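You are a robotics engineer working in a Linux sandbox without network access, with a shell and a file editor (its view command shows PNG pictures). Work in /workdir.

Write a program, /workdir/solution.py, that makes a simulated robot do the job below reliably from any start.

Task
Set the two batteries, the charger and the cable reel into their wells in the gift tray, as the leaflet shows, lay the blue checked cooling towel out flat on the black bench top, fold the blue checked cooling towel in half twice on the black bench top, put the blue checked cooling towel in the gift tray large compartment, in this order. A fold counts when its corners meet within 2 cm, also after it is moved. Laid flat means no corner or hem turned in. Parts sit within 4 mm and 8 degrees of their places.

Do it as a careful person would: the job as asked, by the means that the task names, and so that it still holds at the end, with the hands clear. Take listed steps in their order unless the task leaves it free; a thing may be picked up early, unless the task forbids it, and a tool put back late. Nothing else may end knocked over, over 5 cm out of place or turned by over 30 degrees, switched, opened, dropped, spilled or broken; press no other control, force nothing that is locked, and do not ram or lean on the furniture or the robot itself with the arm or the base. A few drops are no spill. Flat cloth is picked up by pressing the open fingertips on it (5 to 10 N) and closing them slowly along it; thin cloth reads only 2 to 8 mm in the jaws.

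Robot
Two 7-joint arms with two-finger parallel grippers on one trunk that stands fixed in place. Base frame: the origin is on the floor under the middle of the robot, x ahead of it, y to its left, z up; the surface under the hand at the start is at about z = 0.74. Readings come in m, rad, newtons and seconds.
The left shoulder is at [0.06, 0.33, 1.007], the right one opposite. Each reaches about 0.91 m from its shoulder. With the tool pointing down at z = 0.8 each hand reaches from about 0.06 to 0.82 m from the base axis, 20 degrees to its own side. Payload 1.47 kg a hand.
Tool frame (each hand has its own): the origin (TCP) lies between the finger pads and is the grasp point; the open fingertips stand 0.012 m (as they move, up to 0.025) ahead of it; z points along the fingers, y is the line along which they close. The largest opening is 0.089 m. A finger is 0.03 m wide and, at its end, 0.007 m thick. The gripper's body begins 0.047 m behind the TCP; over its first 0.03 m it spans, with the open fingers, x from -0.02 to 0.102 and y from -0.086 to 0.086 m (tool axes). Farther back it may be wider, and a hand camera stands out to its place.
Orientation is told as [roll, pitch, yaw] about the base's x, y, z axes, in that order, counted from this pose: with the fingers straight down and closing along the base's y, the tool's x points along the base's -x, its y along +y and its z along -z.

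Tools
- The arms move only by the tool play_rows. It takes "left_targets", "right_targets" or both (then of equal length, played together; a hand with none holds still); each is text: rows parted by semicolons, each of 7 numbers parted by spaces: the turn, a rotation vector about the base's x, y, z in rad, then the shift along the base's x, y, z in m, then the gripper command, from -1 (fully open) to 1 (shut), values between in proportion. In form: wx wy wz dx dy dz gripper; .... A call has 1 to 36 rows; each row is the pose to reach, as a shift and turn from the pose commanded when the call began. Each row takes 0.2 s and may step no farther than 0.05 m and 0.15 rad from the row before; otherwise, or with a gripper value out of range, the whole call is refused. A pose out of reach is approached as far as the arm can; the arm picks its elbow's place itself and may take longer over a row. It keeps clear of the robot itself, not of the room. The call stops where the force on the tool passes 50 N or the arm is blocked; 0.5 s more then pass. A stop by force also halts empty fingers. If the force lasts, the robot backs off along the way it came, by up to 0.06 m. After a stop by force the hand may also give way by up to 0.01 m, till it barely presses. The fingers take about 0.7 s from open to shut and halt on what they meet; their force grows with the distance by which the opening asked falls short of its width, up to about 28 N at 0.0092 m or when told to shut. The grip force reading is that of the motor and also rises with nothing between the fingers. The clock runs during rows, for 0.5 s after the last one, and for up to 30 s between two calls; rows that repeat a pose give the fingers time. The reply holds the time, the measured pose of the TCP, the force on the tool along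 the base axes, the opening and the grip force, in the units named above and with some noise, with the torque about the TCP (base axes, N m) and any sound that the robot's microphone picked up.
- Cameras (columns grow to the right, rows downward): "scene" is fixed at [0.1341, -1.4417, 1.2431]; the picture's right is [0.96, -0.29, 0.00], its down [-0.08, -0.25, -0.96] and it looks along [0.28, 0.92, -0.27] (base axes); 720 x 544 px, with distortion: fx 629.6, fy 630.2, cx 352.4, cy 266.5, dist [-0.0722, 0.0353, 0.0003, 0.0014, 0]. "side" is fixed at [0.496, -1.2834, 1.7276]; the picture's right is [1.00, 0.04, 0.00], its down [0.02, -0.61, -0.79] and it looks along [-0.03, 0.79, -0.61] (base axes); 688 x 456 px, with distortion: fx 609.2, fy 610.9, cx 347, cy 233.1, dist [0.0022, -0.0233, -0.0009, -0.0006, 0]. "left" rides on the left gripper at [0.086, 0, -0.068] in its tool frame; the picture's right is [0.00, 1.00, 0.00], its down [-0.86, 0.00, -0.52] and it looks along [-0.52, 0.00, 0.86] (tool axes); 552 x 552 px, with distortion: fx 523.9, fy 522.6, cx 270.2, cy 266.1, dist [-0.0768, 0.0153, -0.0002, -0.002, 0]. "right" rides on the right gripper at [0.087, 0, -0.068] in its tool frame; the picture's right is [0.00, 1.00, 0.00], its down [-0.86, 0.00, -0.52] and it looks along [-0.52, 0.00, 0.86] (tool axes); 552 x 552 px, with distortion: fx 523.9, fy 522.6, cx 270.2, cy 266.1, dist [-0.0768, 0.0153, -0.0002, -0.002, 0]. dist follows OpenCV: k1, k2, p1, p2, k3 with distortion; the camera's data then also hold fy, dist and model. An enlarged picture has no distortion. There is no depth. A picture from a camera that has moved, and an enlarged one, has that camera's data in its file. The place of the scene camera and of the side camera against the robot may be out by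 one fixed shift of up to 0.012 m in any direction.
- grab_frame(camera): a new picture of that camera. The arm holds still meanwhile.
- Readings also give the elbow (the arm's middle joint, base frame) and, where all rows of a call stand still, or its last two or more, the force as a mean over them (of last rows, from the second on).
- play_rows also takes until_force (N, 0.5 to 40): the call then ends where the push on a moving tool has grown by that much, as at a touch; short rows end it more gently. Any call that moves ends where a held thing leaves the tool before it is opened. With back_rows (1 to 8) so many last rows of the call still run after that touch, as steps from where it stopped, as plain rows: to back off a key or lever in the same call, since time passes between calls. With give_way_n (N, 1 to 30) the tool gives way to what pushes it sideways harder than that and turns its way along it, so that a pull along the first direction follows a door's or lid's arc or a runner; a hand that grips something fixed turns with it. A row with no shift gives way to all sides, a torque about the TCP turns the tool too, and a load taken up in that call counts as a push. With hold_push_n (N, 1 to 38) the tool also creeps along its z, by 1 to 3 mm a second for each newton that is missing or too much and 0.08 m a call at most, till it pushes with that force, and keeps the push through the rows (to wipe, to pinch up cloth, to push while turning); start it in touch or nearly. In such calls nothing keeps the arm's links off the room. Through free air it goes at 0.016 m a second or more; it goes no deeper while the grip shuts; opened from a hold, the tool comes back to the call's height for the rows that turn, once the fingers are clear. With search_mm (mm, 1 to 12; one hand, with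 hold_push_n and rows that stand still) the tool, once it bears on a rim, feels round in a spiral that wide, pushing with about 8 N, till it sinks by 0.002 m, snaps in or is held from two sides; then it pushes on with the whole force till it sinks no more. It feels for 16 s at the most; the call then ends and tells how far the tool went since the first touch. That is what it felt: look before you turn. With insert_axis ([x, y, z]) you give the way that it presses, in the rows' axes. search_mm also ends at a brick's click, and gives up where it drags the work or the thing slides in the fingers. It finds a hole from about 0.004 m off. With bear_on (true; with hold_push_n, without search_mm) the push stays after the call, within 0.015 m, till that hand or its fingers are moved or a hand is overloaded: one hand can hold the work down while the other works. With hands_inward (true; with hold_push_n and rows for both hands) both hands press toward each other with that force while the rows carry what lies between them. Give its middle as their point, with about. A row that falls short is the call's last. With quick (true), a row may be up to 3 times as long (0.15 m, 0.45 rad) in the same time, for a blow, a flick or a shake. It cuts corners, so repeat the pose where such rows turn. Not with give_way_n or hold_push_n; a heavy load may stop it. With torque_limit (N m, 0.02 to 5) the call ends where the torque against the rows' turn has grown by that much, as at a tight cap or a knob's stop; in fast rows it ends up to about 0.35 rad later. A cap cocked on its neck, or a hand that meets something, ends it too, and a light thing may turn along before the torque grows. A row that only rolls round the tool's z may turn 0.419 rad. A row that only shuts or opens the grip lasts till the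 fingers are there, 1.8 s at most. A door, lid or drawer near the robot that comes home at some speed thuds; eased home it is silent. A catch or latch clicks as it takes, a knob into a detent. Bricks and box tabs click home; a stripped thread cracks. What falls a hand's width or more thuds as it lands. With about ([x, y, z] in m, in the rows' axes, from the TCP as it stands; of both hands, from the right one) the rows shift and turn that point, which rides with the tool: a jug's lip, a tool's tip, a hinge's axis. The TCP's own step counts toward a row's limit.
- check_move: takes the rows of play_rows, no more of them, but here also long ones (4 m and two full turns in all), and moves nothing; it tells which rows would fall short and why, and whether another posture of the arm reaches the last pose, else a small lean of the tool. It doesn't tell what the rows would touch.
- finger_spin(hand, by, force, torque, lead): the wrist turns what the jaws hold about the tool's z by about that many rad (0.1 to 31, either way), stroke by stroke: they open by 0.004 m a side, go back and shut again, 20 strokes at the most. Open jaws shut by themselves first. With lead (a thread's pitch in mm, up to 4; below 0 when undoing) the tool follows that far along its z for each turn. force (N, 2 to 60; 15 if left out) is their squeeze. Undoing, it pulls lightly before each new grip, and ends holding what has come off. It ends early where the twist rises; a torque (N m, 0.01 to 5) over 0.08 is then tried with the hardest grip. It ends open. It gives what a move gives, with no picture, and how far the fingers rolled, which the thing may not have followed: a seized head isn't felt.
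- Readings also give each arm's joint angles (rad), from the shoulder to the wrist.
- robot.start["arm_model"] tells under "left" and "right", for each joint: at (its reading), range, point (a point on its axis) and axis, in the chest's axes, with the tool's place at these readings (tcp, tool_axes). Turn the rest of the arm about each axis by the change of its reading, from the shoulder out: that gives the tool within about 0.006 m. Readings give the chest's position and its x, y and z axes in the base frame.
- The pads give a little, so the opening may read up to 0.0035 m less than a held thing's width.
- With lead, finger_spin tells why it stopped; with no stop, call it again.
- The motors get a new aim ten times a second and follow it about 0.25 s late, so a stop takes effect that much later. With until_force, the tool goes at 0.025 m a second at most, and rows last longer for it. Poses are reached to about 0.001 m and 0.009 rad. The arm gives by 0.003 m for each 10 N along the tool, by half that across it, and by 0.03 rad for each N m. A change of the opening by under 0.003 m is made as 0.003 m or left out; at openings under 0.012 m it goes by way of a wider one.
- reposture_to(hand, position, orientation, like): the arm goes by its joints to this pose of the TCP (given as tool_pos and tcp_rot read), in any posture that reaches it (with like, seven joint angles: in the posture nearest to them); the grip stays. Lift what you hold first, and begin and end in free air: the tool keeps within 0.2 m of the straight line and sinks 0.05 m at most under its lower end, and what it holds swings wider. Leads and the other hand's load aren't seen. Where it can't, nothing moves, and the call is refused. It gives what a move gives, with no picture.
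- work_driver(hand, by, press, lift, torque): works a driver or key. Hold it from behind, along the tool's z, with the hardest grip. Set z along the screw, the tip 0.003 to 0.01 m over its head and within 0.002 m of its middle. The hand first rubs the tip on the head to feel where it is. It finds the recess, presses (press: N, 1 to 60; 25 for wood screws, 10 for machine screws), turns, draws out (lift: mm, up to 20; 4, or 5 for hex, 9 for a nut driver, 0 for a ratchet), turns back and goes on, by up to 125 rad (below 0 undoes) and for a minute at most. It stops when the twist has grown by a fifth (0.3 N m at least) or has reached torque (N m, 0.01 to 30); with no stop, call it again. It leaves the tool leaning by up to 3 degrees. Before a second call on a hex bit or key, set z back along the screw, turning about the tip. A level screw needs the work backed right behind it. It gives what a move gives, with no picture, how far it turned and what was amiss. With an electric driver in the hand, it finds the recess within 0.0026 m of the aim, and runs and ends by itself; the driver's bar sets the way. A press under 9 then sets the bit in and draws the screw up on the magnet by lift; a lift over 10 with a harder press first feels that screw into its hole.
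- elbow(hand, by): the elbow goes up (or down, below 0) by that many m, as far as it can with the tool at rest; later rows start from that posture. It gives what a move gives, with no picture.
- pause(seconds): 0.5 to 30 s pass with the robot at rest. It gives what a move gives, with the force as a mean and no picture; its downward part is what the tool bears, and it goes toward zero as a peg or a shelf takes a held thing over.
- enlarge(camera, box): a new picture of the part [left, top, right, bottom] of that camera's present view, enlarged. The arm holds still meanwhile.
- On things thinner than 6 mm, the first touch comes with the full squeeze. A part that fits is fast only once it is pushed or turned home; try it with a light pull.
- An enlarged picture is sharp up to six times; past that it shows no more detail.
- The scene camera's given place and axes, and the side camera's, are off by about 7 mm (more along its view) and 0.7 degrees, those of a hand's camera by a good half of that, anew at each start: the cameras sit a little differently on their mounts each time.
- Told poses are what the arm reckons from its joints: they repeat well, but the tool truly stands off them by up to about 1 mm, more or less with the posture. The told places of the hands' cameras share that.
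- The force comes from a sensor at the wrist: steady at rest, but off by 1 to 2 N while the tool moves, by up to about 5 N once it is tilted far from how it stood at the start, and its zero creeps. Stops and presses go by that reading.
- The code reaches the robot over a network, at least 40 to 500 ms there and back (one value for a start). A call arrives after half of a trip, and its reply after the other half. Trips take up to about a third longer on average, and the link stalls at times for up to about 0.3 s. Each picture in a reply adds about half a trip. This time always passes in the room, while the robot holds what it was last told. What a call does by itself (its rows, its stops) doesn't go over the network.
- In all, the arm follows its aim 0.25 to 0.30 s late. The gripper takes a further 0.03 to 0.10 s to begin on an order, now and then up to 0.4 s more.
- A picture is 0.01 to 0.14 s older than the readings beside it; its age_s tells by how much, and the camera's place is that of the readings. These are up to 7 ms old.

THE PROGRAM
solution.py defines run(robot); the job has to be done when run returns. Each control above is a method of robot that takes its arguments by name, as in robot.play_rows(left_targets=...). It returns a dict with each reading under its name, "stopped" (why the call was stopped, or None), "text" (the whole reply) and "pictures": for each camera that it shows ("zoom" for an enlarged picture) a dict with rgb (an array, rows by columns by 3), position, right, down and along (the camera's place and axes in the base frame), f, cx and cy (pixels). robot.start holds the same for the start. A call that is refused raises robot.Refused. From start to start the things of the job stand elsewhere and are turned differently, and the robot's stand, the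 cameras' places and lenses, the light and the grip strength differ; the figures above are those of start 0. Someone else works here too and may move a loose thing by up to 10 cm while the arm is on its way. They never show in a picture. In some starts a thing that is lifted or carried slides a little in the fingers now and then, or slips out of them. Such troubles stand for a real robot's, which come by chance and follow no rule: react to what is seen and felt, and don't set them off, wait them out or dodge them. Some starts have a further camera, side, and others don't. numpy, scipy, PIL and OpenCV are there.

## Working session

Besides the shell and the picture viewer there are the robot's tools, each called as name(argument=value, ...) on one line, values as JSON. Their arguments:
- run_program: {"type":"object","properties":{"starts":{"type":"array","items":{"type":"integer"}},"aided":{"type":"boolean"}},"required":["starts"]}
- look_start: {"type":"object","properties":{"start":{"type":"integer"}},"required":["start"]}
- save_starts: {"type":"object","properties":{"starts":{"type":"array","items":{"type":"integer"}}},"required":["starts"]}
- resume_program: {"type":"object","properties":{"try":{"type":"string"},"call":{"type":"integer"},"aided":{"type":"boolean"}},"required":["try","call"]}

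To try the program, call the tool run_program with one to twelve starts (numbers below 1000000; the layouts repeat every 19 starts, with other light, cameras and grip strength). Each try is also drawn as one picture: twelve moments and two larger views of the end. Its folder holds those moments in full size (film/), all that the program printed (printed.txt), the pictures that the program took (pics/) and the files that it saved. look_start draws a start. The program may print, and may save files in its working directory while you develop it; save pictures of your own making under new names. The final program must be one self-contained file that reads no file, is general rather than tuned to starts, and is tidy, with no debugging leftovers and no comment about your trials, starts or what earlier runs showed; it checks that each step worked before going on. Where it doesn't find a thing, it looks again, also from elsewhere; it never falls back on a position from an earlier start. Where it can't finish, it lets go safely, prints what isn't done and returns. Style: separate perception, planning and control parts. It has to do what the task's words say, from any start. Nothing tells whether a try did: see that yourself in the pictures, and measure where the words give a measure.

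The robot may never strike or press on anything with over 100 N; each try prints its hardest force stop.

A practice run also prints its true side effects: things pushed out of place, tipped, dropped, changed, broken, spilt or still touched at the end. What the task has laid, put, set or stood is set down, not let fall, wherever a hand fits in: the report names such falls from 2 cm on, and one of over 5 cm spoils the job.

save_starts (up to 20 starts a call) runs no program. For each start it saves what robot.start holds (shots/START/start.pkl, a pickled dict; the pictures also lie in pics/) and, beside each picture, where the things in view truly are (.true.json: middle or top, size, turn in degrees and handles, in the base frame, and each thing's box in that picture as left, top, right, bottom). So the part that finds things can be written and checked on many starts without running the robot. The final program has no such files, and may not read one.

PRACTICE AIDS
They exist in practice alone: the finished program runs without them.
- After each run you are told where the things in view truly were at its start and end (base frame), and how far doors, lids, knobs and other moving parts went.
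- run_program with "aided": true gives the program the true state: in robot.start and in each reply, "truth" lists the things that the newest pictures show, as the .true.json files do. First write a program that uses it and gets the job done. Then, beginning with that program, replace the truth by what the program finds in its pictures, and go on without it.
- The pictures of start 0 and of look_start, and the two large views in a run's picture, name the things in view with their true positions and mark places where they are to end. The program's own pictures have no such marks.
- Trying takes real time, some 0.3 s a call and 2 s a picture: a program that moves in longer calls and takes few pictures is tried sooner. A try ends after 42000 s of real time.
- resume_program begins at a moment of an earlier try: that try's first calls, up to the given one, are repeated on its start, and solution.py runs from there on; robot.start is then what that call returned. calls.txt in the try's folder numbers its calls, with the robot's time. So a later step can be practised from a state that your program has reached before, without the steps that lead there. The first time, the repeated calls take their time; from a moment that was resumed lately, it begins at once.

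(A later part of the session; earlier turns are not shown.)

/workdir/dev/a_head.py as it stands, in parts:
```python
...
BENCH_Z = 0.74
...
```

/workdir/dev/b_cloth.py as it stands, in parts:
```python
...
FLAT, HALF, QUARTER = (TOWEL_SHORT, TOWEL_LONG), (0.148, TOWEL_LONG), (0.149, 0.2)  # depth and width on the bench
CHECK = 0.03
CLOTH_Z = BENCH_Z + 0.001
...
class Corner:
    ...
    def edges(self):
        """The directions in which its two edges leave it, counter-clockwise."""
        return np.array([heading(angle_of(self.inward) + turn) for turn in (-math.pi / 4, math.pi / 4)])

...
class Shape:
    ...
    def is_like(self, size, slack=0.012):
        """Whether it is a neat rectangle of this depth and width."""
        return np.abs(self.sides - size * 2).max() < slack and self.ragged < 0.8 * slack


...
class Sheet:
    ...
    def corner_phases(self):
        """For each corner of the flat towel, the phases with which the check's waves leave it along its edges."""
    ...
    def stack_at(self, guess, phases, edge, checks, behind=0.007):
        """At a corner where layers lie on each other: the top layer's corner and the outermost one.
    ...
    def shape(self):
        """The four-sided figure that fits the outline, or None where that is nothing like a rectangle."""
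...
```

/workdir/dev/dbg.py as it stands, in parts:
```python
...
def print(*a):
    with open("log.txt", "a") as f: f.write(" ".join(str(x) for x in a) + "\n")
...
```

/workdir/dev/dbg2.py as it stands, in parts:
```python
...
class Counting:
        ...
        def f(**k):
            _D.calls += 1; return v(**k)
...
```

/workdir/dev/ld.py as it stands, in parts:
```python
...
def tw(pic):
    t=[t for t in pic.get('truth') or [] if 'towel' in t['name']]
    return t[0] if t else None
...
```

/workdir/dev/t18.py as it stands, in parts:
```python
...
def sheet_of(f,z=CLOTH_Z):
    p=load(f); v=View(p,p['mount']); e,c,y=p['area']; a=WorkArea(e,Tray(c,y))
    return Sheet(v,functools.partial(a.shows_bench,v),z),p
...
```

```bash
cd /workdir; for f in runs/09[24]_start*/log.txt; do echo "## $f"; grep -A14 '== fold_lengthwise' $f | grep -v touch | grep '^hover\|^pinched\|^slipped\|^==\|^align' | cut -c1-150 | head -14; done | head -150
```

```text
## runs/092_start31/log.txt
== fold_lengthwise call 470
hover left 62 [0.637 0.388] [-0.508 -1.361] 5.645 1.032
hover right 63 [ 0.64  -0.009] [-0.085  4.984] 5.662 1.017
pinched 2.000 2.000
align ([-2  0] 1.420) ([-24   2] 1.413)
align ([ 0 -1] 1.435) ([30 -7] 1.406)
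## runs/092_start32/log.txt
== fold_lengthwise call 371
hover left 58 [0.584 0.426] [ 1.933 -4.418] 6.065 1.141
hover right 59 [0.597 0.031] [ 0.332 -2.169] 7.219 1.038
pinched 2.400 2.400
align ([4 4] 1.446) ([1 6] 1.450)
align ([-1  0] 1.463) ([3 0] 1.432)
== fold_across call 409
hover left 62 [0.355 0.409] [0. 0.] 0.000 0.000
## runs/092_start33/log.txt
## runs/092_start34/log.txt
== fold_lengthwise call 448
hover left 76 [0.595 0.431] [ -2.925 -10.978] 0.000 1.003
hover right 77 [0.6   0.033] [-11.87   -1.771] 4.127 0.559
pinched 0.400 2.400
slipped 0.000 1.600
== fold_lengthwise call 475
hover left 79 [0.594 0.43 ] [-0.989 -4.046] 3.586 1.167
hover right 80 [0.602 0.032] [0. 0.] 0.000 1.457
pinched 1.600 1.600
slipped 0.000 1.600
pinched 2.400
## runs/092_start35/log.txt
== fold_lengthwise call 343
== fold_lengthwise call 354
== fold_lengthwise call 365
== fold_lengthwise call 376
## runs/092_start36/log.txt
== fold_lengthwise call 714
hover left 85 [0.574 0.449] [-3.175 -6.148] 0.914 0.966
hover right 86 [0.576 0.053] [-9.555  2.785] 5.275 0.729
pinched 0.000 2.400
slipped 0.000 2.400
== fold_lengthwise call 740
hover left 88 [0.574 0.447] [-2.133 -5.57 ] 1.391 1.153
hover right 89 [0.579 0.054] [0. 0.] 0.000 1.468
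pinched 2.800 2.800
align ([-8  5] 1.400) ([5 0] 1.433)
align ([-4  1] 1.396) ([0 0] 1.446)
== fold_across call 778
hover left 92 [0.322 0.443] [0. 0.] 0.000 0.000
## runs/094_start50/log.txt
== fold_lengthwise call 309
hover left 49 [0.641 0.393] [-0.967 -2.306] 7.213 1.068
hover right 50 [ 0.647 -0.003] [-3.89   4.367] 0.763 1.172
pinched 1.900
pinched 1.900
slipped 1.900 0.000
align ([-5  0] 1.172) ([-33 -11] 1.474)
## runs/094_start51/log.txt
== fold_lengthwise call 259
hover left 50 [0.586 0.425] [1.087 0.792] 5.846 1.104
hover right 51 [0.591 0.032] [-7.782  1.318] 4.532 1.000
pinched 1.500
pinched 1.900
align ([2 6] 1.460) ([-6  1] 1.421)
## runs/094_start52/log.txt
## runs/094_start53/log.txt
== fold_lengthwise call 411
hover left 63 [0.594 0.432] [ -3.137 -11.959] 0.000 0.971
hover right 64 [0.6   0.038] [-12.892  -1.664] 5.359 0.708
pinched 2.000
pinched 2.900
slipped 0.400 2.400
align ([-14   7] 1.315) ([-33   4] 0.764)
== fold_lengthwise call 784
hover left 97 [0.596 0.429] [-1.595 -3.813] 2.896 1.095
hover right 98 [0.594 0.03 ] [-10.273   1.054] 5.027 0.633
pinched 1.500
pinched 2.400
slipped 0.000 2.400
## runs/094_start54/log.txt
== fold_lengthwise call 331
hover left 58 [0.572 0.358] [ 0.304 -2.435] 5.660 1.231
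hover right 59 [ 0.572 -0.038] [-3.5    4.569] 2.753 1.102
pinched 2.100
pinched 2.300
align ([0 4] 1.455) ([-13  -5] 1.442)
## runs/094_start55/log.txt
== fold_lengthwise call 475
hover left 69 [0.577 0.454] [ 0.183 -6.254] 11.748 0.897
hover right 70 [0.575 0.061] [-5.221 -3.651] 0.014 1.227
pinched 1.200
pinched 2.000
align ([-4  0] 1.462) ([ 9 -5] 1.453)
## runs/094_start56/log.txt
== fold_lengthwise call 345
hover left 51 [0.642 0.239] [-4.066  1.573] 5.299 1.102
hover right 52 [ 0.645 -0.154] [-5.783  0.635] 2.161 1.226
pinched 1.200
pinched 2.000
align ([-5  5] 1.444) ([-17  -8] 1.459)
== fold_lengthwise call 564
hover left 71 [0.643 0.228] [-10.148  -1.831] 2.003 0.957
hover right 72 [ 0.645 -0.168] [-2.938  1.212] 4.476 1.174
pinched 2.400
pinched 2.000
align ([2 5] 1.447) ([-3  0] 1.433)
## runs/094_start57/log.txt
== fold_lengthwise call 447
hover left 71 [0.572 0.409] [0. 0.] 0.000 1.470
hover right 72 [0.575 0.016] [-2.152  1.556] 3.350 1.148
pinched 2.900
pinched 2.000
align ([-3  0] 1.464) ([12  1] 1.455)
## runs/094_start58/log.txt
== fold_lengthwise call 317
hover left 52 [0.688 0.329] [-1.721 -0.878] 10.118 0.908
hover right 53 [ 0.695 -0.062] [-8.667  2.13 ] 8.035 0.578
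pinched 2.800
pinched 2.000
align ([10 -1] 1.472) ([11  0] 1.420)
## runs/094_start59/log.txt
## runs/094_start60/log.txt
== fold_lengthwise call 231
hover left 42 [0.583 0.428] [ 1.909 -1.369] 6.050 1.077
hover right 43 [0.59  0.033] [-9.456  3.296] 2.803 1.030
pinched 1.500
pinched 2.400
align ([-3  0] 1.453) ([ 6 -5] 1.431)
## runs/094_start61/log.txt
== fold_lengthwise call 222
hover left 42 [0.587 0.425] [ 0.346 -1.23 ] 6.083 1.134
hover right 43 [0.593 0.034] [0. 0.] 0.000 1.120
pinched 2.000
pinched 1.600
slipped 2.000 0.000
align ([-27  -1] 1.445) ([-10  -7] 0.937)
== fold_lengthwise call 466
hover left 63 [0.591 0.429] [-2.006 -4.627] 1.968 1.214
hover right 64 [0.595 0.034] [1.542 5.74 ] 8.915 1.182
pinched 2.000
pinched 2.000
align ([ 6 -4] 1.441) ([ 0 -4] 1.472)
```

```bash
cd /workdir; grep -A40 '== fold_lengthwise' runs/094_start57/log.txt | grep -v touch | cut -c1-260; cat dev/t28.py; cat dev/t16.py; cat dev/t26.py
```

```text
== fold_lengthwise call 447
hover left 71 [0.572 0.409] [0. 0.] 0.000 1.470
hover right 72 [0.575 0.016] [-2.152  1.556] 3.350 1.148
pinched 2.900
pinched 2.000
survey 73 call 480 0.515 ([151. 399. 148. 397.] 2 (2 1 0 5)) 01:19,-2,0 z0 23:-10,2,0 z0
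align ([-3  0] 1.464) ([12  1] 1.455)
  press (3.303 [-0.75 -0.33  2.06]) (4.003 [0.11 0.39 1.73])
  slid (3.071 [ 0.9 -2.4  5.6]) (3.970 [ 0.5 -0.3  2.6])
survey 74 call 494 0.512 ([146. 400. 151. 395.] 1 (2 2 0 5)) 01:15,2,0 z0 23:-15,-1,0 z0
align ([-1  0] 1.473) ([3 3] 1.443)
== fold_across call 494
hover left 75 [0.328 0.405] [0. 0.] 0.000 0.000
pinched 6.800
survey 77 call 514 0.261 ([150. 201. 152. 199.] 2 (1 0 3 2)) -12,-4,0 7,-7,0 8,12,21 -3,0,12 SPREAD 33
survey 78 call 540 0.253 ([148. 198. 149. 196.] 1 (1 1 1 2)) -8,-1,0 10,-3,0 0,4,10 -1,1,10 SPREAD 18
align ([-7 -7] 1.448)
  press (4.997 [-1.01  0.46  1.72])
  slid (4.572 [-0.2  3.4  5.9])
survey 79 call 549 0.253 ([148. 200. 149. 193.] 1 (0 1 1 2)) -6,-1,0 12,-2,0 -4,3,11 -1,2,9 SPREAD 20
align ([ 0 -3] 1.434)
feel [4.161 4.661 3.361]
== tow [0.42  0.207] 0.930
hover right 82 [0.42  0.207] [ 8.913 -6.917] 4.174 1.328
pinched 6.500
packed 83 (([ 0.488 -0.239] 2.944 0.199 0.151) -0.000) 1,4,4 -6,-10,4 4,5,15 2,2,14 SPREAD 20
centred 84 (([ 0.466 -0.242] 3.131 0.194 0.151) 0.021) 0,4,4 -5,-10,4 3,6,15 1,2,14 SPREAD 21
in tray 85 [0 6] 1.432 0,4,4 -5,-10,4 3,6,15 1,2,14 SPREAD 21
< put_in_tray snap 86 t 1124 real 2793 True
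END 1129.700 2796.794
"""offline check of Folder.align on stored pictures"""
from t18 import sheet_of
from env import *
import types
mm = lambda v: (np.asarray(v) * 1000).round().astype(int)
class Unfinished(Exception): pass
exec(open('e_cloth.py').read())
class Stop(Exception): pass
def snap(run,n,z=CLOTH_Z):
    r,s=run.split('s'); return sheet_of(glob.glob('/workdir/runs/%s_start%s/snap_%03d_*.pkl'%(r,s,n))[0],z)
for run,flat,halves,quarts in [('092s31',61,(64,65,66),(69,)),('092s32',57,(60,61),(66,)),('092s36',87,(90,91),()),('074s27',45,(48,49,50),()),('074s28',51,(54,55),())]:
    sh,p=snap(run,flat); c=types.SimpleNamespace(arms=None,area=None); f=Folder(c,sh)
    nr,fr,fl,nl=map(sh.corner_by_check,sh.shape.corners,f.phases)
    def smooth(*a): raise Stop
    c.smooth=smooth
    for size,ns in ((HALF,halves),(QUARTER,quarts)):
      for n in ns:
        s,p=snap(run,n,BENCH_Z+(.003 if size is HALF else .006)); c.survey=lambda *a: s; print(run,n,end=' ')
        try: f.align(size,[nl,nr] if size is HALF else [nr])
        except Stop: pass
print(far_corner_grips('left',sh.shape.corners[2]))
"""t16.py COLS SIZE HALF run:snaps  -> plan view round the towel (x up, y left), true corners marked"""
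from env import *
ims=[];lab=[]; half=float(sys.argv[3])
for a in sys.argv[4:]:
    run,nums=a.split(':'); r,s=run.split('s')
    for n in nums.split(','):
        n,_,k=n.partition('/')
        p=load(glob.glob('/workdir/runs/%s_start%s/snap_%03d_*.pkl'%(r,s,int(n)))[0]); v=View(p,p['mount']); t=tw(p)
        C=np.array(t['own_corners']); c=C[[int(q) for q in k]].mean(0) if k else np.array(t['centre'])
        N=int(sys.argv[2]); g=(np.arange(N)-N/2)*2*half/N; X,Y=np.meshgrid(c[0]-g,c[1]-g,indexing='ij')
        im=np.clip(v.sample(np.dstack([X,Y,np.full(X.shape,.745)]))[...,::-1],0,255).astype(np.uint8).copy()
        for i,q in enumerate(v.on_level(v.pixels(C),.745)):
            q=tuple(int(u) for u in ((c[:2]-q)*N/2/half+N/2)[::-1]); cv2.circle(im,q,3,(0,0,255),1); cv2.putText(im,'%d'%i,(q[0]+3,q[1]+12),0,.4,(0,255,255),1)
        ims.append(im); lab.append('%s:%s'%(run,n))
mont('/workdir/v/a.jpg',ims,int(sys.argv[1]),int(sys.argv[2]),labels=lab)
"""t26.py GLOB: corners (NR FR FL NL) through the folding stages, mm, relative to NR of the flat towel (left pair: to NL while half)"""
from ld import *
import re,sys
for d in sorted(glob.glob('/workdir/runs/%s/'%sys.argv[1])):
    L=open(d+'log.txt').read().split('\n'); print('==',d.split('/')[-2]); order=None; last=None
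    for l in L:
        m=re.match(r'(survey|in tray|packed) (\d+)',l)
        if l.startswith('== fold_length'): 
            if last is None: continue
            C=last; o=np.argsort(C[:,0]); n=sorted(o[:2],key=lambda k:C[k,1]); f=sorted(o[2:],key=lambda k:C[k,1]); order=[n[0],f[0],f[1],n[1]]; ref=C[order].copy()
            print(' flat z',(1000*C[order,2]-741).round().astype(int),'idx',order[0],order[1]); continue
        if l.startswith(('hover','pinched','feel','slipped','left behind')) and order is not None and len(sys.argv)>2: print('    ',l[:70])
        if not m: continue
        t=tw(load(glob.glob(d+'snap_%03d_*.pkl'%int(m[2]))[0]))
        if not t: continue
        C=last=np.array(t['own_corners'])
        if order is None: continue
        C=C[order]; D=np.linalg.norm(C[:,None]-C,axis=2); f=lambda v:'%4d%4d%3d |'%tuple(np.round(v*1000))
        z=lambda r:np.array([r[0],r[1],.741])
        if m[1]!='survey': print(' %3s tray '%m[2],*[f(c-z(C[0])) for c in C],'S%.0f'%(D.max()*1000))
        elif D.max()<.12: print(' %3s quart'%m[2],*[f(c-z(ref[0])) for c in C],'S%.0f'%(D.max()*1000))
        elif D[0,1]<.08 and D[2,3]<.08: print(' %3s half '%m[2],*[f(c-z(r)) for c,r in zip(C,ref[[0,0,3,3]])])
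        else: print(' %3s other'%m[2]); order=None if D[0,1]<.27 or D[0,3]<.37 else order
```

```bash
cd /workdir/dev; python3 t16.py 4 400 .05 094s57:70,73,74/03 094s57:77,78,79/0 && echo ok
```

```text
ok
```

View /workdir/v/a.jpg

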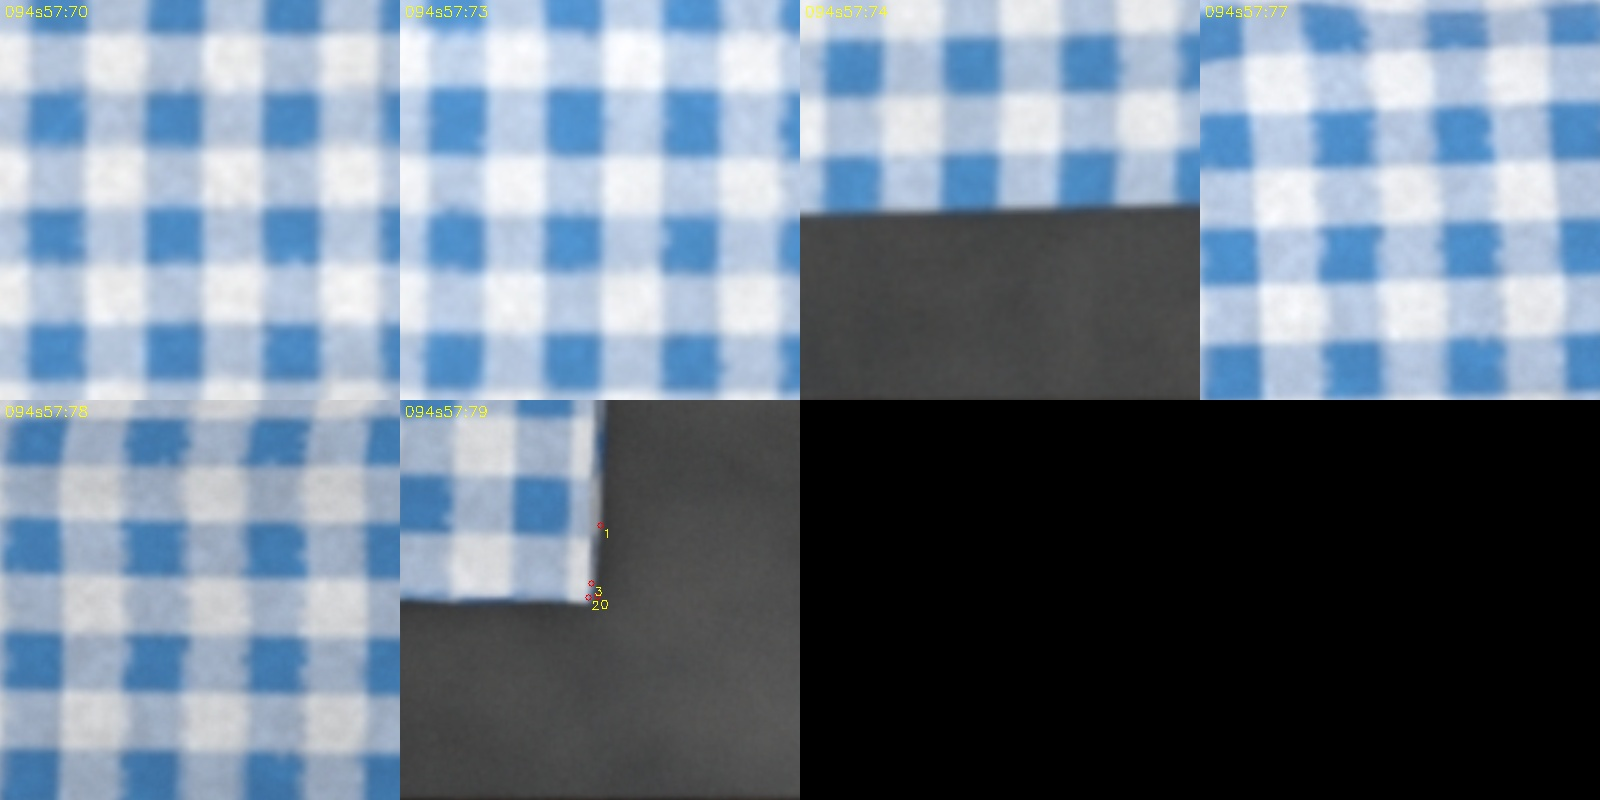

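```bash
cd /workdir/dev; cat t18.py | head -20; cat env.py ld.py; cat > t31.py <<'EOF'
"""HALF stage: measured showing vs truth (lower - top along [into cloth x, into cloth y])"""
from t18 import sheet_of
from env import *
import re
mm = lambda v: (np.asarray(v) * 1000).round().astype(int)
rows=[]
for d in sorted(sum((glob.glob('/workdir/runs/%s/'%g) for g in sys.argv[1:]),[])):
    L=open(d+'log.txt').read().split('\n'); last=None; on=False
    for l in L:
        m=re.match(r'survey (\d+)',l)
        if l.startswith('== fold_length'):
            if last is None: continue
            sh,p=sheet_of(glob.glob(d+'snap_%03d_*.pkl'%last)[0],CLOTH_Z)
            if not sh.shape or not sh.shape.is_like(FLAT,.016): on=False; continue
            ph=sh.corner_phases(); C=np.array(tw(p)['own_corners']); o=np.argsort(C[:,0]); n=sorted(o[:2],key=lambda k:C[k,1]); f=sorted(o[2:],key=lambda k:C[k,1]); order=[n[0],f[0],f[1],n[1]]; on=True; continue
        if l.startswith(('== fold_across','== lap')): on=False
        if not m: continue
        last=int(m[1])
        if not on: continue
        s,p=sheet_of(glob.glob(d+'snap_%03d_*.pkl'%last)[0],BENCH_Z+.003)
        if not s.shape or not s.shape.is_like(HALF,.035): continue
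        C=np.array(tw(p)['own_corners'])[order]
        nr,_,_,nl=s.shape.corners; right,_,left,_=s.shape.sides-.145
        out=[]
        for (top,outer),lo,up,e,w in ((s.stack_at(nl,ph[2][::-1],1,2,left),3,2,1,left),(s.stack_at(nr,ph[1][::-1],0,2,right),0,1,0,right)):
            E=outer.edges[[e,1-e]]
            show=E@(outer.p-top.p); true=E@(C[lo,:2]-C[up,:2])
            out.append('show %4d%4d true %4d%4d z%3d%3d w%3d sc%.1f'%(*mm(show),*mm(true),*mm(C[[lo,up],2]-.741),mm(w),top.score)); rows.append((*show,*true,w,top.score,C[up,2]-.741,lo))
        print(d.split('/')[-2][:3],d.split('start')[-1][:-1],last,' | '.join(out))
pickle.dump(np.array(rows),open('/tmp/rows.pkl','wb'))
EOF
python3 t31.py '094_*' '092_*' '074_*' '063_*'
```

```text
from env import *
import re
def sheet_of(f,z=CLOTH_Z):
    p=load(f); v=View(p,p['mount']); e,c,y=p['area']; a=WorkArea(e,Tray(c,y))
    return Sheet(v,functools.partial(a.shows_bench,v),z),p
def phases(sh):
    P=sh.shape.points; out=[]
    for a,b in zip(P,np.roll(P,-1,0)):
        u=unit(b-a); L=np.linalg.norm(b-a)
        out.append(np.mean([sh.check_waves(a+u*s,u,left_of(u),.06)[1] for s in np.arange(.03,L-.09,.03)]))
    return np.array(out)
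def find(sh,p,first,second,ph1,ph2,skip=.03):
    for _ in range(2):
        w=sh.check_waves(p+skip*(first+second),first,second,.06)*np.exp(-2j*math.pi*skip/CHECK)
        d=-np.angle(w/np.array([ph1,ph2]))*CHECK/2/math.pi
        p=p+d[0]*first+d[1]*second
    return p,np.abs(w)
if __name__=='__main__':
  for d in sorted(glob.glob('/workdir/runs/%s/'%sys.argv[1])):
    L=[l for l in open(d+'log.txt') if l.startswith(('survey','released'))]
import sys; sys.path.insert(0,'/workdir/dev')
from ld import *
import os,time
for _f in ('a_head','b_see','b_tray','b_cloth','c_plan','c_cloth'):
    if os.path.exists('/workdir/dev/%s.py'%_f): exec(compile(open('/workdir/dev/%s.py'%_f).read(),_f,'exec'))
np.set_printoptions(precision=4,suppress=True,linewidth=160)
def draw(sh, tw=None, half=None):
    im=np.clip(sh.rgb[...,::-1]*(0.5+0.5*sh.known[...,None]),0,255).astype(np.uint8).copy()
    px=lambda p: tuple(int(round(v)) for v in (np.asarray(p)[:2]-sh.origin)/sh.cell)
    for p,s in zip(sh.outline,sh.sure): cv2.circle(im,px(p),0,(0,255,0) if s else (0,0,255),1)
    if tw:
        for c in tw['own_corners']: cv2.circle(im,px(c),3,(255,0,255),-1)
    for c in sh.corners:
        for d in (heading(angle_of(c.inward)+.785),heading(angle_of(c.inward)-.785)): cv2.line(im,px(c.p),px(c.p+d*.03),(0,160,255),2)
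    if sh.shape: cv2.polylines(im,[np.array([px(p) for p in sh.shape.points])],True,(0,0,255),1)
    if len(sh.outline):
        m=(sh.outline.max(0)+sh.outline.min(0))/2; h=int((half or np.ptp(sh.outline,axis=0).max()/2+.03)/sh.cell); cx,cy=px(m)
        im=cv2.copyMakeBorder(im,h,h,h,h,0)[cy:cy+2*h,cx:cx+2*h]
    else: m=sh.origin+340*sh.cell; h=340
    im=cv2.resize(im.transpose(1,0,2)[::-1,::-1],(400,400),interpolation=cv2.INTER_AREA).copy()
    for c in sh.corners:
        q=200-(c.p-m)[::-1]/sh.cell/h*200; cv2.putText(im,'%.2f b%.0f'%(c.score,c.blunt*1000),(int(np.clip(q[0]-30,0,320)),int(np.clip(q[1]-8,30,390))),0,.45,(0,255,255),1)
    if sh.shape: cv2.putText(im,'%s r%.0f b%s'%((sh.shape.sides*1000).round().astype(int),sh.shape.ragged*1000,[round(c.blunt*1000) for c in sh.shape.corners]),(4,394),0,.45,(255,255,255),1)
    return im
def note(*a): print(*a)
def true_tray(p):
    t=[t for t in p['truth'] or [] if t['name']=='gift tray']
    return t and Tray(np.array(t[0]['centre'][:2]),math.radians(t[0]['turn']+90) if 'turn' in t[0] else 0.)
import pickle, glob, numpy as np, cv2, sys
sys.path.insert(0,'/workdir/dev')
from mont import mont
def load(f): return pickle.load(open(f,'rb'))
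def proj(pic, P):
    d = np.asarray(P,float) - pic['position']
    z = d @ pic['along']; x = d @ pic['right'] / z; y = d @ pic['down'] / z
    k1, k2, p1, p2, k3 = pic.get('dist', np.zeros(5))
    r2 = x * x + y * y; k = 1 + k1 * r2 + k2 * r2 ** 2 + k3 * r2 ** 3
    xd = x * k + 2 * p1 * x * y + p2 * (r2 + 2 * x * x); yd = y * k + p1 * (r2 + 2 * y * y) + 2 * p2 * x * y
    return np.stack([pic['cx'] + pic['f'] * xd, pic['cy'] + pic.get('fy', pic['f']) * yd],-1)
def tw(pic):
    t=[t for t in pic.get('truth') or [] if 'towel' in t['name']]
    return t[0] if t else None
def ortho(pic, c, half=0.25, res=0.001, z=0.741):
    n=int(2*half/res); g=(np.arange(n)-n/2+0.5)*res
    X,Y=np.meshgrid(c[0]-g,c[1]-g,indexing='ij')
    uv=proj(pic,np.stack([X,Y,np.full_like(X,z)],-1)).astype(np.float32)
    return cv2.remap(pic['rgb'][...,::-1],uv[...,0],uv[...,1],cv2.INTER_CUBIC)
def marked(pic):
    im=np.ascontiguousarray(pic['rgb'][...,::-1]).copy(); t=tw(pic)
    if t:
        for i,q in enumerate(proj(pic,t['own_corners'])):
            q=tuple(int(np.clip(v,-1e4,1e4)) for v in q); cv2.circle(im,q,4,(0,0,255),1); cv2.putText(im,str(i),(q[0]+4,q[1]-4),0,0.5,(0,0,255),1)
    return im
if __name__=='__main__':
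    fs=[f for a in sys.argv[3:] for f in sorted(glob.glob(a))]
    mont('/workdir/v/a.jpg',[marked(load(f)) for f in fs],int(sys.argv[1]),int(sys.argv[2]),labels=[f.split('/')[-2][4:]+' '+f.split('/')[-1][5:-4] for f in fs])
063 21 44 show   -5  -6 true   -7 -10 z  0  2 w  4 sc1.5 | show   -5  -3 true   -9  -5 z  0 15 w  2 sc1.4
063 21 45 show   -3  -1 true   -3  -3 z  0  2 w  3 sc1.4 | show   -3  -1 true   -3   0 z  0  4 w  2 sc1.4
063 22 43 show   -1  -1 true  -13 -18 z  2 17 w  3 sc1.4 | show    1  -1 true    3   0 z  0  1 w -2 sc1.4
063 22 44 show   -1   0 true    0  -8 z  2  8 w  5 sc1.5 | show    0  -2 true    4   4 z  0  1 w -1 sc1.4
063 25 44 show   -6   2 true   -8 -11 z  2  3 w  6 sc1.4 | show    0 -28 true  -10 -23 z  5 12 w  2 sc0.8
063 25 67 show   -1   6 true   -3   0 z  0 12 w -2 sc1.3 | show   -7  -5 true   -7  -6 z  5  5 w  2 sc1.4
063 25 68 show    1   2 true   -1   6 z  0 10 w  0 sc1.4 | show   -4  26 true   -2  -3 z  5  6 w  1 sc1.1
063 25 69 show    1   3 true   -1   5 z  0 10 w  0 sc1.4 | show   34  20 true   -3 -28 z  5  2 w  1 sc0.5
063 25 70 show    0   4 true   -2   5 z  0 10 w -1 sc1.4 | show  -16  57 true   13 -25 z  5  0 w  2 sc0.5
063 25 71 show    2   2 true   -2   5 z  0 10 w  0 sc1.4 | show   -5  38 true   16 -31 z  5  0 w  0 sc1.0
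063 25 72 show    1   2 true   -2   5 z  0 10 w  0 sc1.5 | show   -4 -41 true   23 -52 z  5  0 w  1 sc0.5
063 26 56 show   -1  -2 true   -1  -4 z  1  7 w  1 sc1.5 | show   -4   2 true    3  -6 z  9  7 w  3 sc1.4
063 26 57 show   -2  -2 true    0  -5 z  1  7 w  2 sc1.5 | show   -1   0 true    5  -3 z  8  8 w  3 sc1.4
063 26 82 show   -9  -3 true  -16  -6 z  5 14 w  2 sc1.4 | show    1  -5 true   -8 -13 z  8 22 w  2 sc1.4
063 26 83 show   -2  -4 true   -6  -2 z  0  9 w  0 sc1.5 | show   -4  -2 true   -1   1 z  8  9 w  3 sc1.4
074 27 48 show   -4  -2 true    4   0 z  0  1 w  6 sc1.5 | show   12 -16 true   10 -18 z  8  9 w -7 sc0.7
074 27 49 show   -2  -3 true    2   3 z  0  1 w  1 sc1.5 | show    3  -7 true   21  -8 z  6  0 w  4 sc1.4
074 27 50 show   -3  -2 true    3  -3 z  0  0 w  5 sc1.5 | show    1  -2 true    2   0 z  4  5 w -8 sc1.4
074 28 54 show   -3  -7 true    9  -6 z  0  4 w  5 sc1.5 | show    0  -3 true   -9  -6 z  0 10 w  1 sc1.4
074 28 55 show   -4   0 true    4  -1 z  0  5 w  5 sc1.5 | show   -5  -2 true  -11  -6 z  1  2 w  0 sc1.4
074 29 58 show  -10 -10 true    2  -2 z  0  8 w  7 sc1.2 | show   -3  -3 true   -2  -6 z  0  2 w  0 sc1.5
074 29 59 show   -6  -3 true    8  12 z  0  7 w  4 sc1.4 | show   -2  -2 true   -1  -3 z  0  2 w  0 sc1.5
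074 30 78 show   -5   0 true    1  -2 z  0  2 w  1 sc1.4 | show   -7  -8 true   -4  -9 z  7 15 w  3 sc1.5
074 30 79 show   -7   1 true    2  -1 z  0  1 w  0 sc1.4 | show   -4  -1 true    2   2 z  7 10 w  3 sc1.5
092 31 64 show   -4  -1 true   -2   4 z  6  6 w  3 sc1.4 | show    2  -2 true    4  -2 z  7 13 w -5 sc1.3
092 31 65 show   -3   0 true   -3   6 z  4  3 w  1 sc1.4 | show    2  -5 true   19  -6 z  6  0 w -1 sc1.4
092 31 66 show   -3  -1 true   -2   1 z  4  5 w  3 sc1.4 | show   -1  -4 true    1   4 z  4  5 w -4 sc1.4
092 32 60 show   -2  -5 true   13  -2 z  8 10 w  4 sc1.4 | show   -5  -2 true  -13  -9 z  0 13 w -1 sc1.4
092 32 61 show   -3  -2 true    9   0 z  7 10 w  5 sc1.5 | show   -4  -3 true  -11  -8 z  0  3 w -2 sc1.4
092 36 90 show  -13  -8 true   11 -14 z 13 20 w -3 sc1.4 | show   -1  -2 true    2  -6 z  0  8 w  2 sc1.4
092 36 91 show  -12  -6 true   21  -3 z  7 11 w  2 sc1.4 | show   -2  -2 true    0  -5 z  0  7 w -3 sc1.4
094 50 52 show   -6   1 true  -31  -2 z  3  6 w 15 sc1.2 | show  -34 -10 true  -27  -5 z  5  2 w 19 sc1.5
094 50 53 show  -32   2 true  -31   1 z  2  0 w 18 sc1.5 | show   -5  -2 true    1  -1 z  1 10 w -2 sc1.4
094 50 54 show  -14  -3 true  -13  -1 z  2  2 w  3 sc1.4 | show   -6  -5 true   -2  -2 z  2 10 w  2 sc1.5
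094 50 55 show  -15  -2 true  -13  -1 z  2  2 w  3 sc1.4 | show   -5  -2 true    0   1 z  1 10 w  2 sc1.5
094 51 52 show   -2  -6 true    3  -7 z  0  0 w  1 sc1.5 | show   -6  -1 true   -5  -4 z  0  5 w  1 sc1.4
094 51 53 show   -3  -2 true    2  -2 z  0  1 w  3 sc1.5 | show    0  -3 true   -1  -5 z  0  5 w  0 sc1.4
094 53 66 show  -13  -7 true  -34   0 z 11  4 w 19 sc1.3 | show  -33   1 true  -69 -11 z  6 11 w 34 sc0.8
094 53 67 show   -2  -4 true  -26   4 z 11  3 w 11 sc0.7 | show  -35   3 true  -72  -9 z  4 10 w 35 sc0.7
094 53 68 show   -4  -4 true  -27   4 z 11  3 w 12 sc0.7 | show  -32   1 true  -72  -9 z  4 10 w 35 sc0.7
094 53 69 show   -3  -4 true  -26   4 z 10  3 w 12 sc0.7 | show  -34   3 true  -72  -8 z  4 10 w 35 sc0.7
094 53 70 show   -4  -4 true  -27   4 z 11  3 w 11 sc0.7 | show  -33   2 true  -72  -8 z  4 10 w 35 sc0.7
094 53 71 show   -4  -4 true  -26   3 z 11  3 w 12 sc0.7 | show  -32   2 true  -71  -7 z  4 10 w 35 sc0.7
094 54 60 show   -1  -4 true    3  -1 z  5  6 w  0 sc1.5 | show  -13  -5 true   -9  -7 z  0  9 w  7 sc1.4
094 54 61 show   -1  -3 true   -2   3 z  2  2 w -1 sc1.4 | show   -8  -1 true   -4   0 z  0  6 w  4 sc1.4
094 54 62 show   -1  -3 true   -2   3 z  2  2 w -1 sc1.4 | show   -3  -3 true    3  -3 z  0  6 w  4 sc1.4
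094 55 71 show   -4  -3 true    4   4 z  0  0 w  2 sc1.5 | show   -2  -4 true    7  -5 z  0  2 w  3 sc1.5
094 55 72 show   -3  -3 true    8   0 z  0  0 w  3 sc1.5 | show   -4  -1 true    0   0 z  0  4 w  2 sc1.5
094 56 53 show   -4  -5 true   -3  -6 z  0  6 w  1 sc1.4 | show  -17  -8 true  -13  -6 z  8  2 w  8 sc1.5
094 56 54 show   -3  -4 true   -2  -2 z  0  5 w  1 sc1.4 | show   -8  -1 true   -5  -1 z  7  5 w  4 sc1.5
094 56 55 show   -4  -4 true   -2  -2 z  0  5 w  1 sc1.4 | show   -3  -4 true    0  -4 z  6  6 w  4 sc1.5
094 56 73 show   -1  -5 true    0  -6 z  6  8 w  3 sc1.4 | show   -3  -2 true  -10 -10 z  0 10 w -1 sc1.4
094 56 74 show   -3  -1 true   -2  -1 z  4  7 w  2 sc1.5 | show   -3  -2 true   -1  -4 z  0 11 w  1 sc1.5
094 57 73 show   -3   1 true   10   2 z  0  0 w  3 sc1.5 | show   -1  -2 true   19  -2 z  0  0 w  6 sc1.5
094 57 74 show   -4   1 true   15  -1 z  0  0 w  6 sc1.5 | show    0  -2 true   15   2 z  0  0 w  1 sc1.4
094 58 54 show   -2  -2 true    9  -2 z  0  0 w  1 sc1.5 | show    0  -2 true    9  -3 z  0 10 w  3 sc1.4
094 58 55 show   -4  -1 true    0  -2 z  0  2 w  1 sc1.4 | show    0  -3 true    3  -3 z  0  9 w  2 sc1.5
094 60 44 show   -3   0 true    4  -1 z  0  1 w  3 sc1.5 | show   -1  -5 true   12  -6 z  6  2 w  2 sc1.4
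094 60 45 show   -2  -3 true    9  -3 z  0  0 w  3 sc1.5 | show   -2  -1 true    4  -1 z  2  2 w -1 sc1.5
094 61 45 show  -27  -2 true  -24  -7 z  1  2 w 17 sc1.4 | show  -11  -6 true  -30  -4 z  0  2 w 18 sc0.9
094 61 46 show   -3 -11 true    0 -16 z  1  2 w  0 sc1.5 | show  -37  -6 true  -31  -2 z  0  2 w 23 sc1.5
094 61 47 show   -6   1 true   -4  -2 z  0  2 w  2 sc1.4 | show   10  -3 true  -17   5 z  0  2 w  3 sc1.4
094 61 48 show   -2  -6 true    4 -10 z  0  1 w -1 sc1.5 | show    0  -6 true  -29   9 z  0  1 w 13 sc0.6
094 61 49 show   -1  -8 true    4 -11 z  0  1 w -1 sc1.5 | show    1  -5 true  -29  11 z  0  0 w 13 sc0.8
094 61 50 show   -2  -5 true   -1  -9 z  1  2 w -1 sc1.5 | show    4  -6 true  -28  11 z  0  1 w 13 sc0.9
094 61 65 show   -1   4 true    6  -4 z  0  4 w  2 sc1.4 | show   -1  -4 true    4  -5 z  0  0 w  1 sc1.5
094 61 66 show    0   4 true    3  -5 z  0  5 w  2 sc1.4 | show   -2  -3 true    3  -3 z  0  0 w  1 sc1.5
```

```bash
cd /workdir/dev; cat > t32.py <<'EOF'
"""HALF stage: by-check corners minus truth (x,y mm)"""
from t18 import sheet_of
from env import *
import re
mm = lambda v: (np.asarray(v) * 1000).round().astype(int)
for d in sorted(sum((glob.glob('/workdir/runs/%s/'%g) for g in sys.argv[1:]),[])):
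    L=open(d+'log.txt').read().split('\n'); last=None; on=False
    for l in L:
        m=re.match(r'survey (\d+)',l)
        if l.startswith('== fold_length'):
            if last is None: continue
            sh,p=sheet_of(glob.glob(d+'snap_%03d_*.pkl'%last)[0],CLOTH_Z)
            if not sh.shape or not sh.shape.is_like(FLAT,.016): on=False; continue
            ph=sh.corner_phases(); C=np.array(tw(p)['own_corners']); o=np.argsort(C[:,0]); n=sorted(o[:2],key=lambda k:C[k,1]); f=sorted(o[2:],key=lambda k:C[k,1]); order=[n[0],f[0],f[1],n[1]]; on=True
            C=C[order]; B=list(map(sh.corner_by_check,sh.shape.corners,ph))
            print(d.split('/')[-2][:3],d.split('start')[-1][:-1],last,'FLAT',*['chk %3d%3d shp %3d%3d z%2d |'%(*mm(b.p-c[:2]),*mm(s.p-c[:2]),mm(c[2]-.741)) for b,s,c in zip(B,sh.shape.corners,C)], 'ph',mm(np.array(ph)[:,1]*CHECK/2/math.pi))
            continue
        if l.startswith(('== fold_across','== lap')): on=False
        if not m: continue
        last=int(m[1])
        if not on: continue
        s,p=sheet_of(glob.glob(d+'snap_%03d_*.pkl'%last)[0],BENCH_Z+.003)
        if not s.shape or not s.shape.is_like(HALF,.02): continue
        C=np.array(tw(p)['own_corners'])[order]
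        nr,_,_,nl=s.shape.corners; right,_,left,_=s.shape.sides-.145
        out=[]
        for (top,outer),lo,up in ((s.stack_at(nr,ph[1][::-1],0,2,right),0,1),(s.stack_at(nl,ph[2][::-1],1,2,left),3,2)):
            out.append('top %3d%3d z%2d outx %3d'%(*mm(top.p-C[up,:2]),mm(C[up,2]-.741),mm(outer.p[0]-min(C[lo,0],C[up,0]))))
        print('      ',last,' | '.join(out))
EOF
python3 t32.py '094_*' '092_*'
```

```text
092 31 61 FLAT chk  -6 -7 shp  -7 -5 z 6 | chk   3-10 shp   0-12 z12 | chk   6  3 shp   5  2 z 9 | chk  -3  6 shp  -5  4 z 7 | ph [  4  -6 -13   8]
       64 top  -6-11 z13 outx  -5 | top   0  0 z 6 outx  -2
       65 top  -5 -6 z 0 outx  -4 | top  -1  1 z 3 outx  -1
       66 top  -4 -2 z 5 outx  -5 | top  -2 -1 z 5 outx  -3
092 32 57 FLAT chk  -1 -1 shp  -2  2 z 0 | chk   5 -4 shp   3 -4 z11 | chk   6  6 shp   3  5 z12 | chk  -7  5 shp -11  2 z10 | ph [-11  -6   3   8]
       60 top -10-13 z13 outx  -2 | top  -3  1 z10 outx  -5
       61 top -10 -6 z 3 outx  -3 | top  -2  1 z10 outx  -6
092 34 75 FLAT chk  -5 -3 shp  -5 -1 z 0 | chk   8 -7 shp   9 -5 z18 | chk   2 10 shp   2  8 z11 | chk  -4 10 shp  -8  7 z 7 | ph [-12  -6   2   8]
092 34 78 FLAT chk  -6 -2 shp  -4 -2 z 0 | chk  13-12 shp  13-10 z18 | chk   4  9 shp   4  8 z 0 | chk  -7  7 shp  -9  7 z 8 | ph [-12  -7   2   8]
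092 35 54 FLAT chk  -7 -3 shp  -9 -3 z 4 | chk   9-10 shp   3-11 z11 | chk  23  7 shp  18  9 z28 | chk   2  0 shp   2  1 z 1 | ph [-12   9   4  -7]
092 35 56 FLAT chk  -8 -3 shp  -9 -3 z 4 | chk   8-11 shp   3-11 z11 | chk  23  6 shp  18  9 z28 | chk   2  0 shp   2  2 z 1 | ph [-12   9   4  -6]
092 35 58 FLAT chk  -7 -3 shp  -9 -3 z 4 | chk   8-11 shp   3-10 z11 | chk  23  6 shp  18  9 z28 | chk   2  0 shp   2  2 z 1 | ph [-12   9   4  -7]
092 35 60 FLAT chk  -7 -3 shp  -9 -4 z 4 | chk   8-11 shp   3-11 z11 | chk  23  6 shp  18  9 z28 | chk   2 -1 shp   2  1 z 1 | ph [-12   9   4  -7]
092 36 84 FLAT chk   0 -2 shp  -2 -2 z 0 | chk   7-10 shp   3 -9 z 1 | chk   3  6 shp   0  4 z 1 | chk -13 10 shp -14  8 z17 | ph [-12  -6   3   8]
092 36 87 FLAT chk   0 -3 shp  -1 -2 z 0 | chk  11-10 shp   8-10 z 8 | chk   5  6 shp   0  5 z 0 | chk -13 11 shp -15  9 z17 | ph [-12  -6   3   8]
       90 top  -4 -7 z 8 outx  -6 | top  10 12 z20 outx  -4
       91 top  -4 -7 z 7 outx  -5 | top  14  6 z11 outx   1
094 50 48 FLAT chk  -5 -4 shp  -4 -5 z 5 | chk   4 -5 shp   3 -2 z 0 | chk   7  7 shp   5  8 z11 | chk  -3  3 shp  -5 -2 z 4 | ph [-12   7   3  -7]
       52 top  -1  0 z 2 outx  -8 | top -32  1 z 6 outx  -6
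       53 top  -2 -2 z10 outx  -6 | top  -2  2 z 0 outx  -3
       54 top  -4 -1 z10 outx  -7 | top  -2  1 z 2 outx  -3
       55 top  -2 -2 z10 outx  -7 | top  -1  2 z 2 outx  -3
094 51 49 FLAT chk  -4 -4 shp  -5 -2 z 0 | chk   6-11 shp  -3-10 z10 | chk   4  3 shp   4  3 z 9 | chk   0  0 shp  -2 -1 z 1 | ph [  3  -6 -12   8]
       52 top  -1 -7 z 5 outx  -2 | top  -2  1 z 0 outx  -4
       53 top  -2 -5 z 5 outx  -2 | top   0  0 z 1 outx  -3
094 53 62 FLAT chk  -2  0 shp  -4  0 z 5 | chk   9 -9 shp   6 -8 z 1 | chk   6  6 shp   3  5 z12 | chk  -6  8 shp  -5  9 z11 | ph [-12  -7   3   8]
094 53 96 FLAT chk  -1  0 shp  -1  0 z 0 | chk   9 -9 shp   9 -7 z 1 | chk   5  5 shp   5  3 z 9 | chk  -4 11 shp  -4  9 z 6 | ph [-12  -6   2   8]
094 54 57 FLAT chk  -5 -3 shp  -8 -1 z 0 | chk   6 -6 shp  -1 -7 z 6 | chk   4  8 shp   4  7 z10 | chk  -5  4 shp  -7  2 z10 | ph [-12   8   3  -6]
       60 top  -2 -3 z 9 outx  -6 | top  -2  0 z 6 outx  -3
       61 top  -1 -2 z 6 outx  -6 | top  -3  1 z 2 outx  -2
       62 top  -1 -2 z 6 outx  -3 | top  -2  2 z 2 outx  -2
094 55 68 FLAT chk  -6 -2 shp  -8 -1 z 0 | chk   4  2 shp   4  4 z 5 | chk  11 12 shp   7 13 z18 | chk  -5  8 shp  -6  8 z 0 | ph [-12   9   3  -7]
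       71 top  -5  0 z 2 outx  -7 | top   0  6 z 0 outx  -4
       72 top  -4  1 z 4 outx  -8 | top  -2  5 z 0 outx  -4
094 56 50 FLAT chk  -5 -6 shp  -7 -5 z10 | chk   9  0 shp   5  2 z 2 | chk   4  5 shp   1  4 z 5 | chk   0 -2 shp  -2 -3 z 1 | ph [-12   8   3  -7]
       53 top  -1 -2 z 2 outx  -5 | top  -1  0 z 6 outx  -3
       54 top   0 -2 z 5 outx  -3 | top  -1  0 z 5 outx  -2
       55 top  -1 -2 z 6 outx  -4 | top  -1  1 z 5 outx  -2
094 56 70 FLAT chk  -1 -3 shp  -2 -2 z 2 | chk   5 -5 shp   2 -4 z 0 | chk  11  4 shp  10  0 z15 | chk  -6  6 shp  -8  5 z10 | ph [-12  -6   3   7]
       73 top -11-13 z10 outx  -4 | top  -6  2 z 8 outx  -7
       74 top  -5 -7 z11 outx  -6 | top  -2  2 z 7 outx  -3
094 57 70 FLAT chk  -8 -4 shp  -9 -4 z 0 | chk   6 -6 shp   1 -7 z11 | chk  13 15 shp  12 14 z18 | chk  -5  2 shp  -6  3 z 0 | ph [  3  -7 -13   7]
       73 top  -4 -3 z 0 outx  -5 | top  -4  4 z 0 outx  -7
       74 top  -4 -2 z 0 outx  -4 | top  -3  3 z 0 outx  -7
094 58 51 FLAT chk  -4 -2 shp  -5 -1 z 0 | chk  15 -8 shp  12 -4 z20 | chk   7 10 shp   2 10 z14 | chk  -4  0 shp  -4  2 z 2 | ph [-12   8   3  -7]
       54 top  -8 -2 z10 outx  -8 | top  -3  4 z 0 outx  -5
       55 top  -5 -1 z 9 outx  -5 | top  -1  4 z 2 outx  -5
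094 60 41 FLAT chk  -8 -4 shp  -7 -5 z 9 | chk   8 -7 shp   2 -6 z13 | chk   4  4 shp   4  4 z 9 | chk  -1  1 shp  -3  0 z 3 | ph [  3  -6 -12   7]
       44 top  -5 -3 z 2 outx  -7 | top   0  1 z 1 outx  -3
       45 top  -5 -3 z 2 outx  -7 | top  -2  0 z 0 outx  -4
094 61 41 FLAT chk  -3 -5 shp  -5 -4 z 0 | chk   6-11 shp  -3-14 z12 | chk   4  5 shp   6  5 z 9 | chk  -1  1 shp  -4 -1 z 1 | ph [  4  -6 -12   7]
       45 top -26 -5 z 2 outx  -6 | top   0  1 z 2 outx  -3
       46 top   0 -2 z 2 outx  -6 | top   0  1 z 2 outx  -4
       47 top -31  1 z 2 outx  -4 | top   0  1 z 2 outx  -2
       48 top -34  3 z 1 outx  -4 | top  -1  0 z 1 outx  -2
       49 top -35  2 z 0 outx  -4 | top  -1  1 z 1 outx  -2
       50 top -35  4 z 1 outx  -2 | top   0  1 z 2 outx  -1
094 61 62 FLAT chk  -5 -4 shp  -6 -3 z 0 | chk   6 -9 shp   2 -9 z11 | chk   5  4 shp   1  2 z 4 | chk  -3  1 shp  -3  0 z 0 | ph [  3   8 -12  -7]
       65 top  -2 -5 z 0 outx  -3 | top  -3  6 z 4 outx  -5
       66 top  -1 -4 z 0 outx  -4 | top  -4  5 z 5 outx  -4
```

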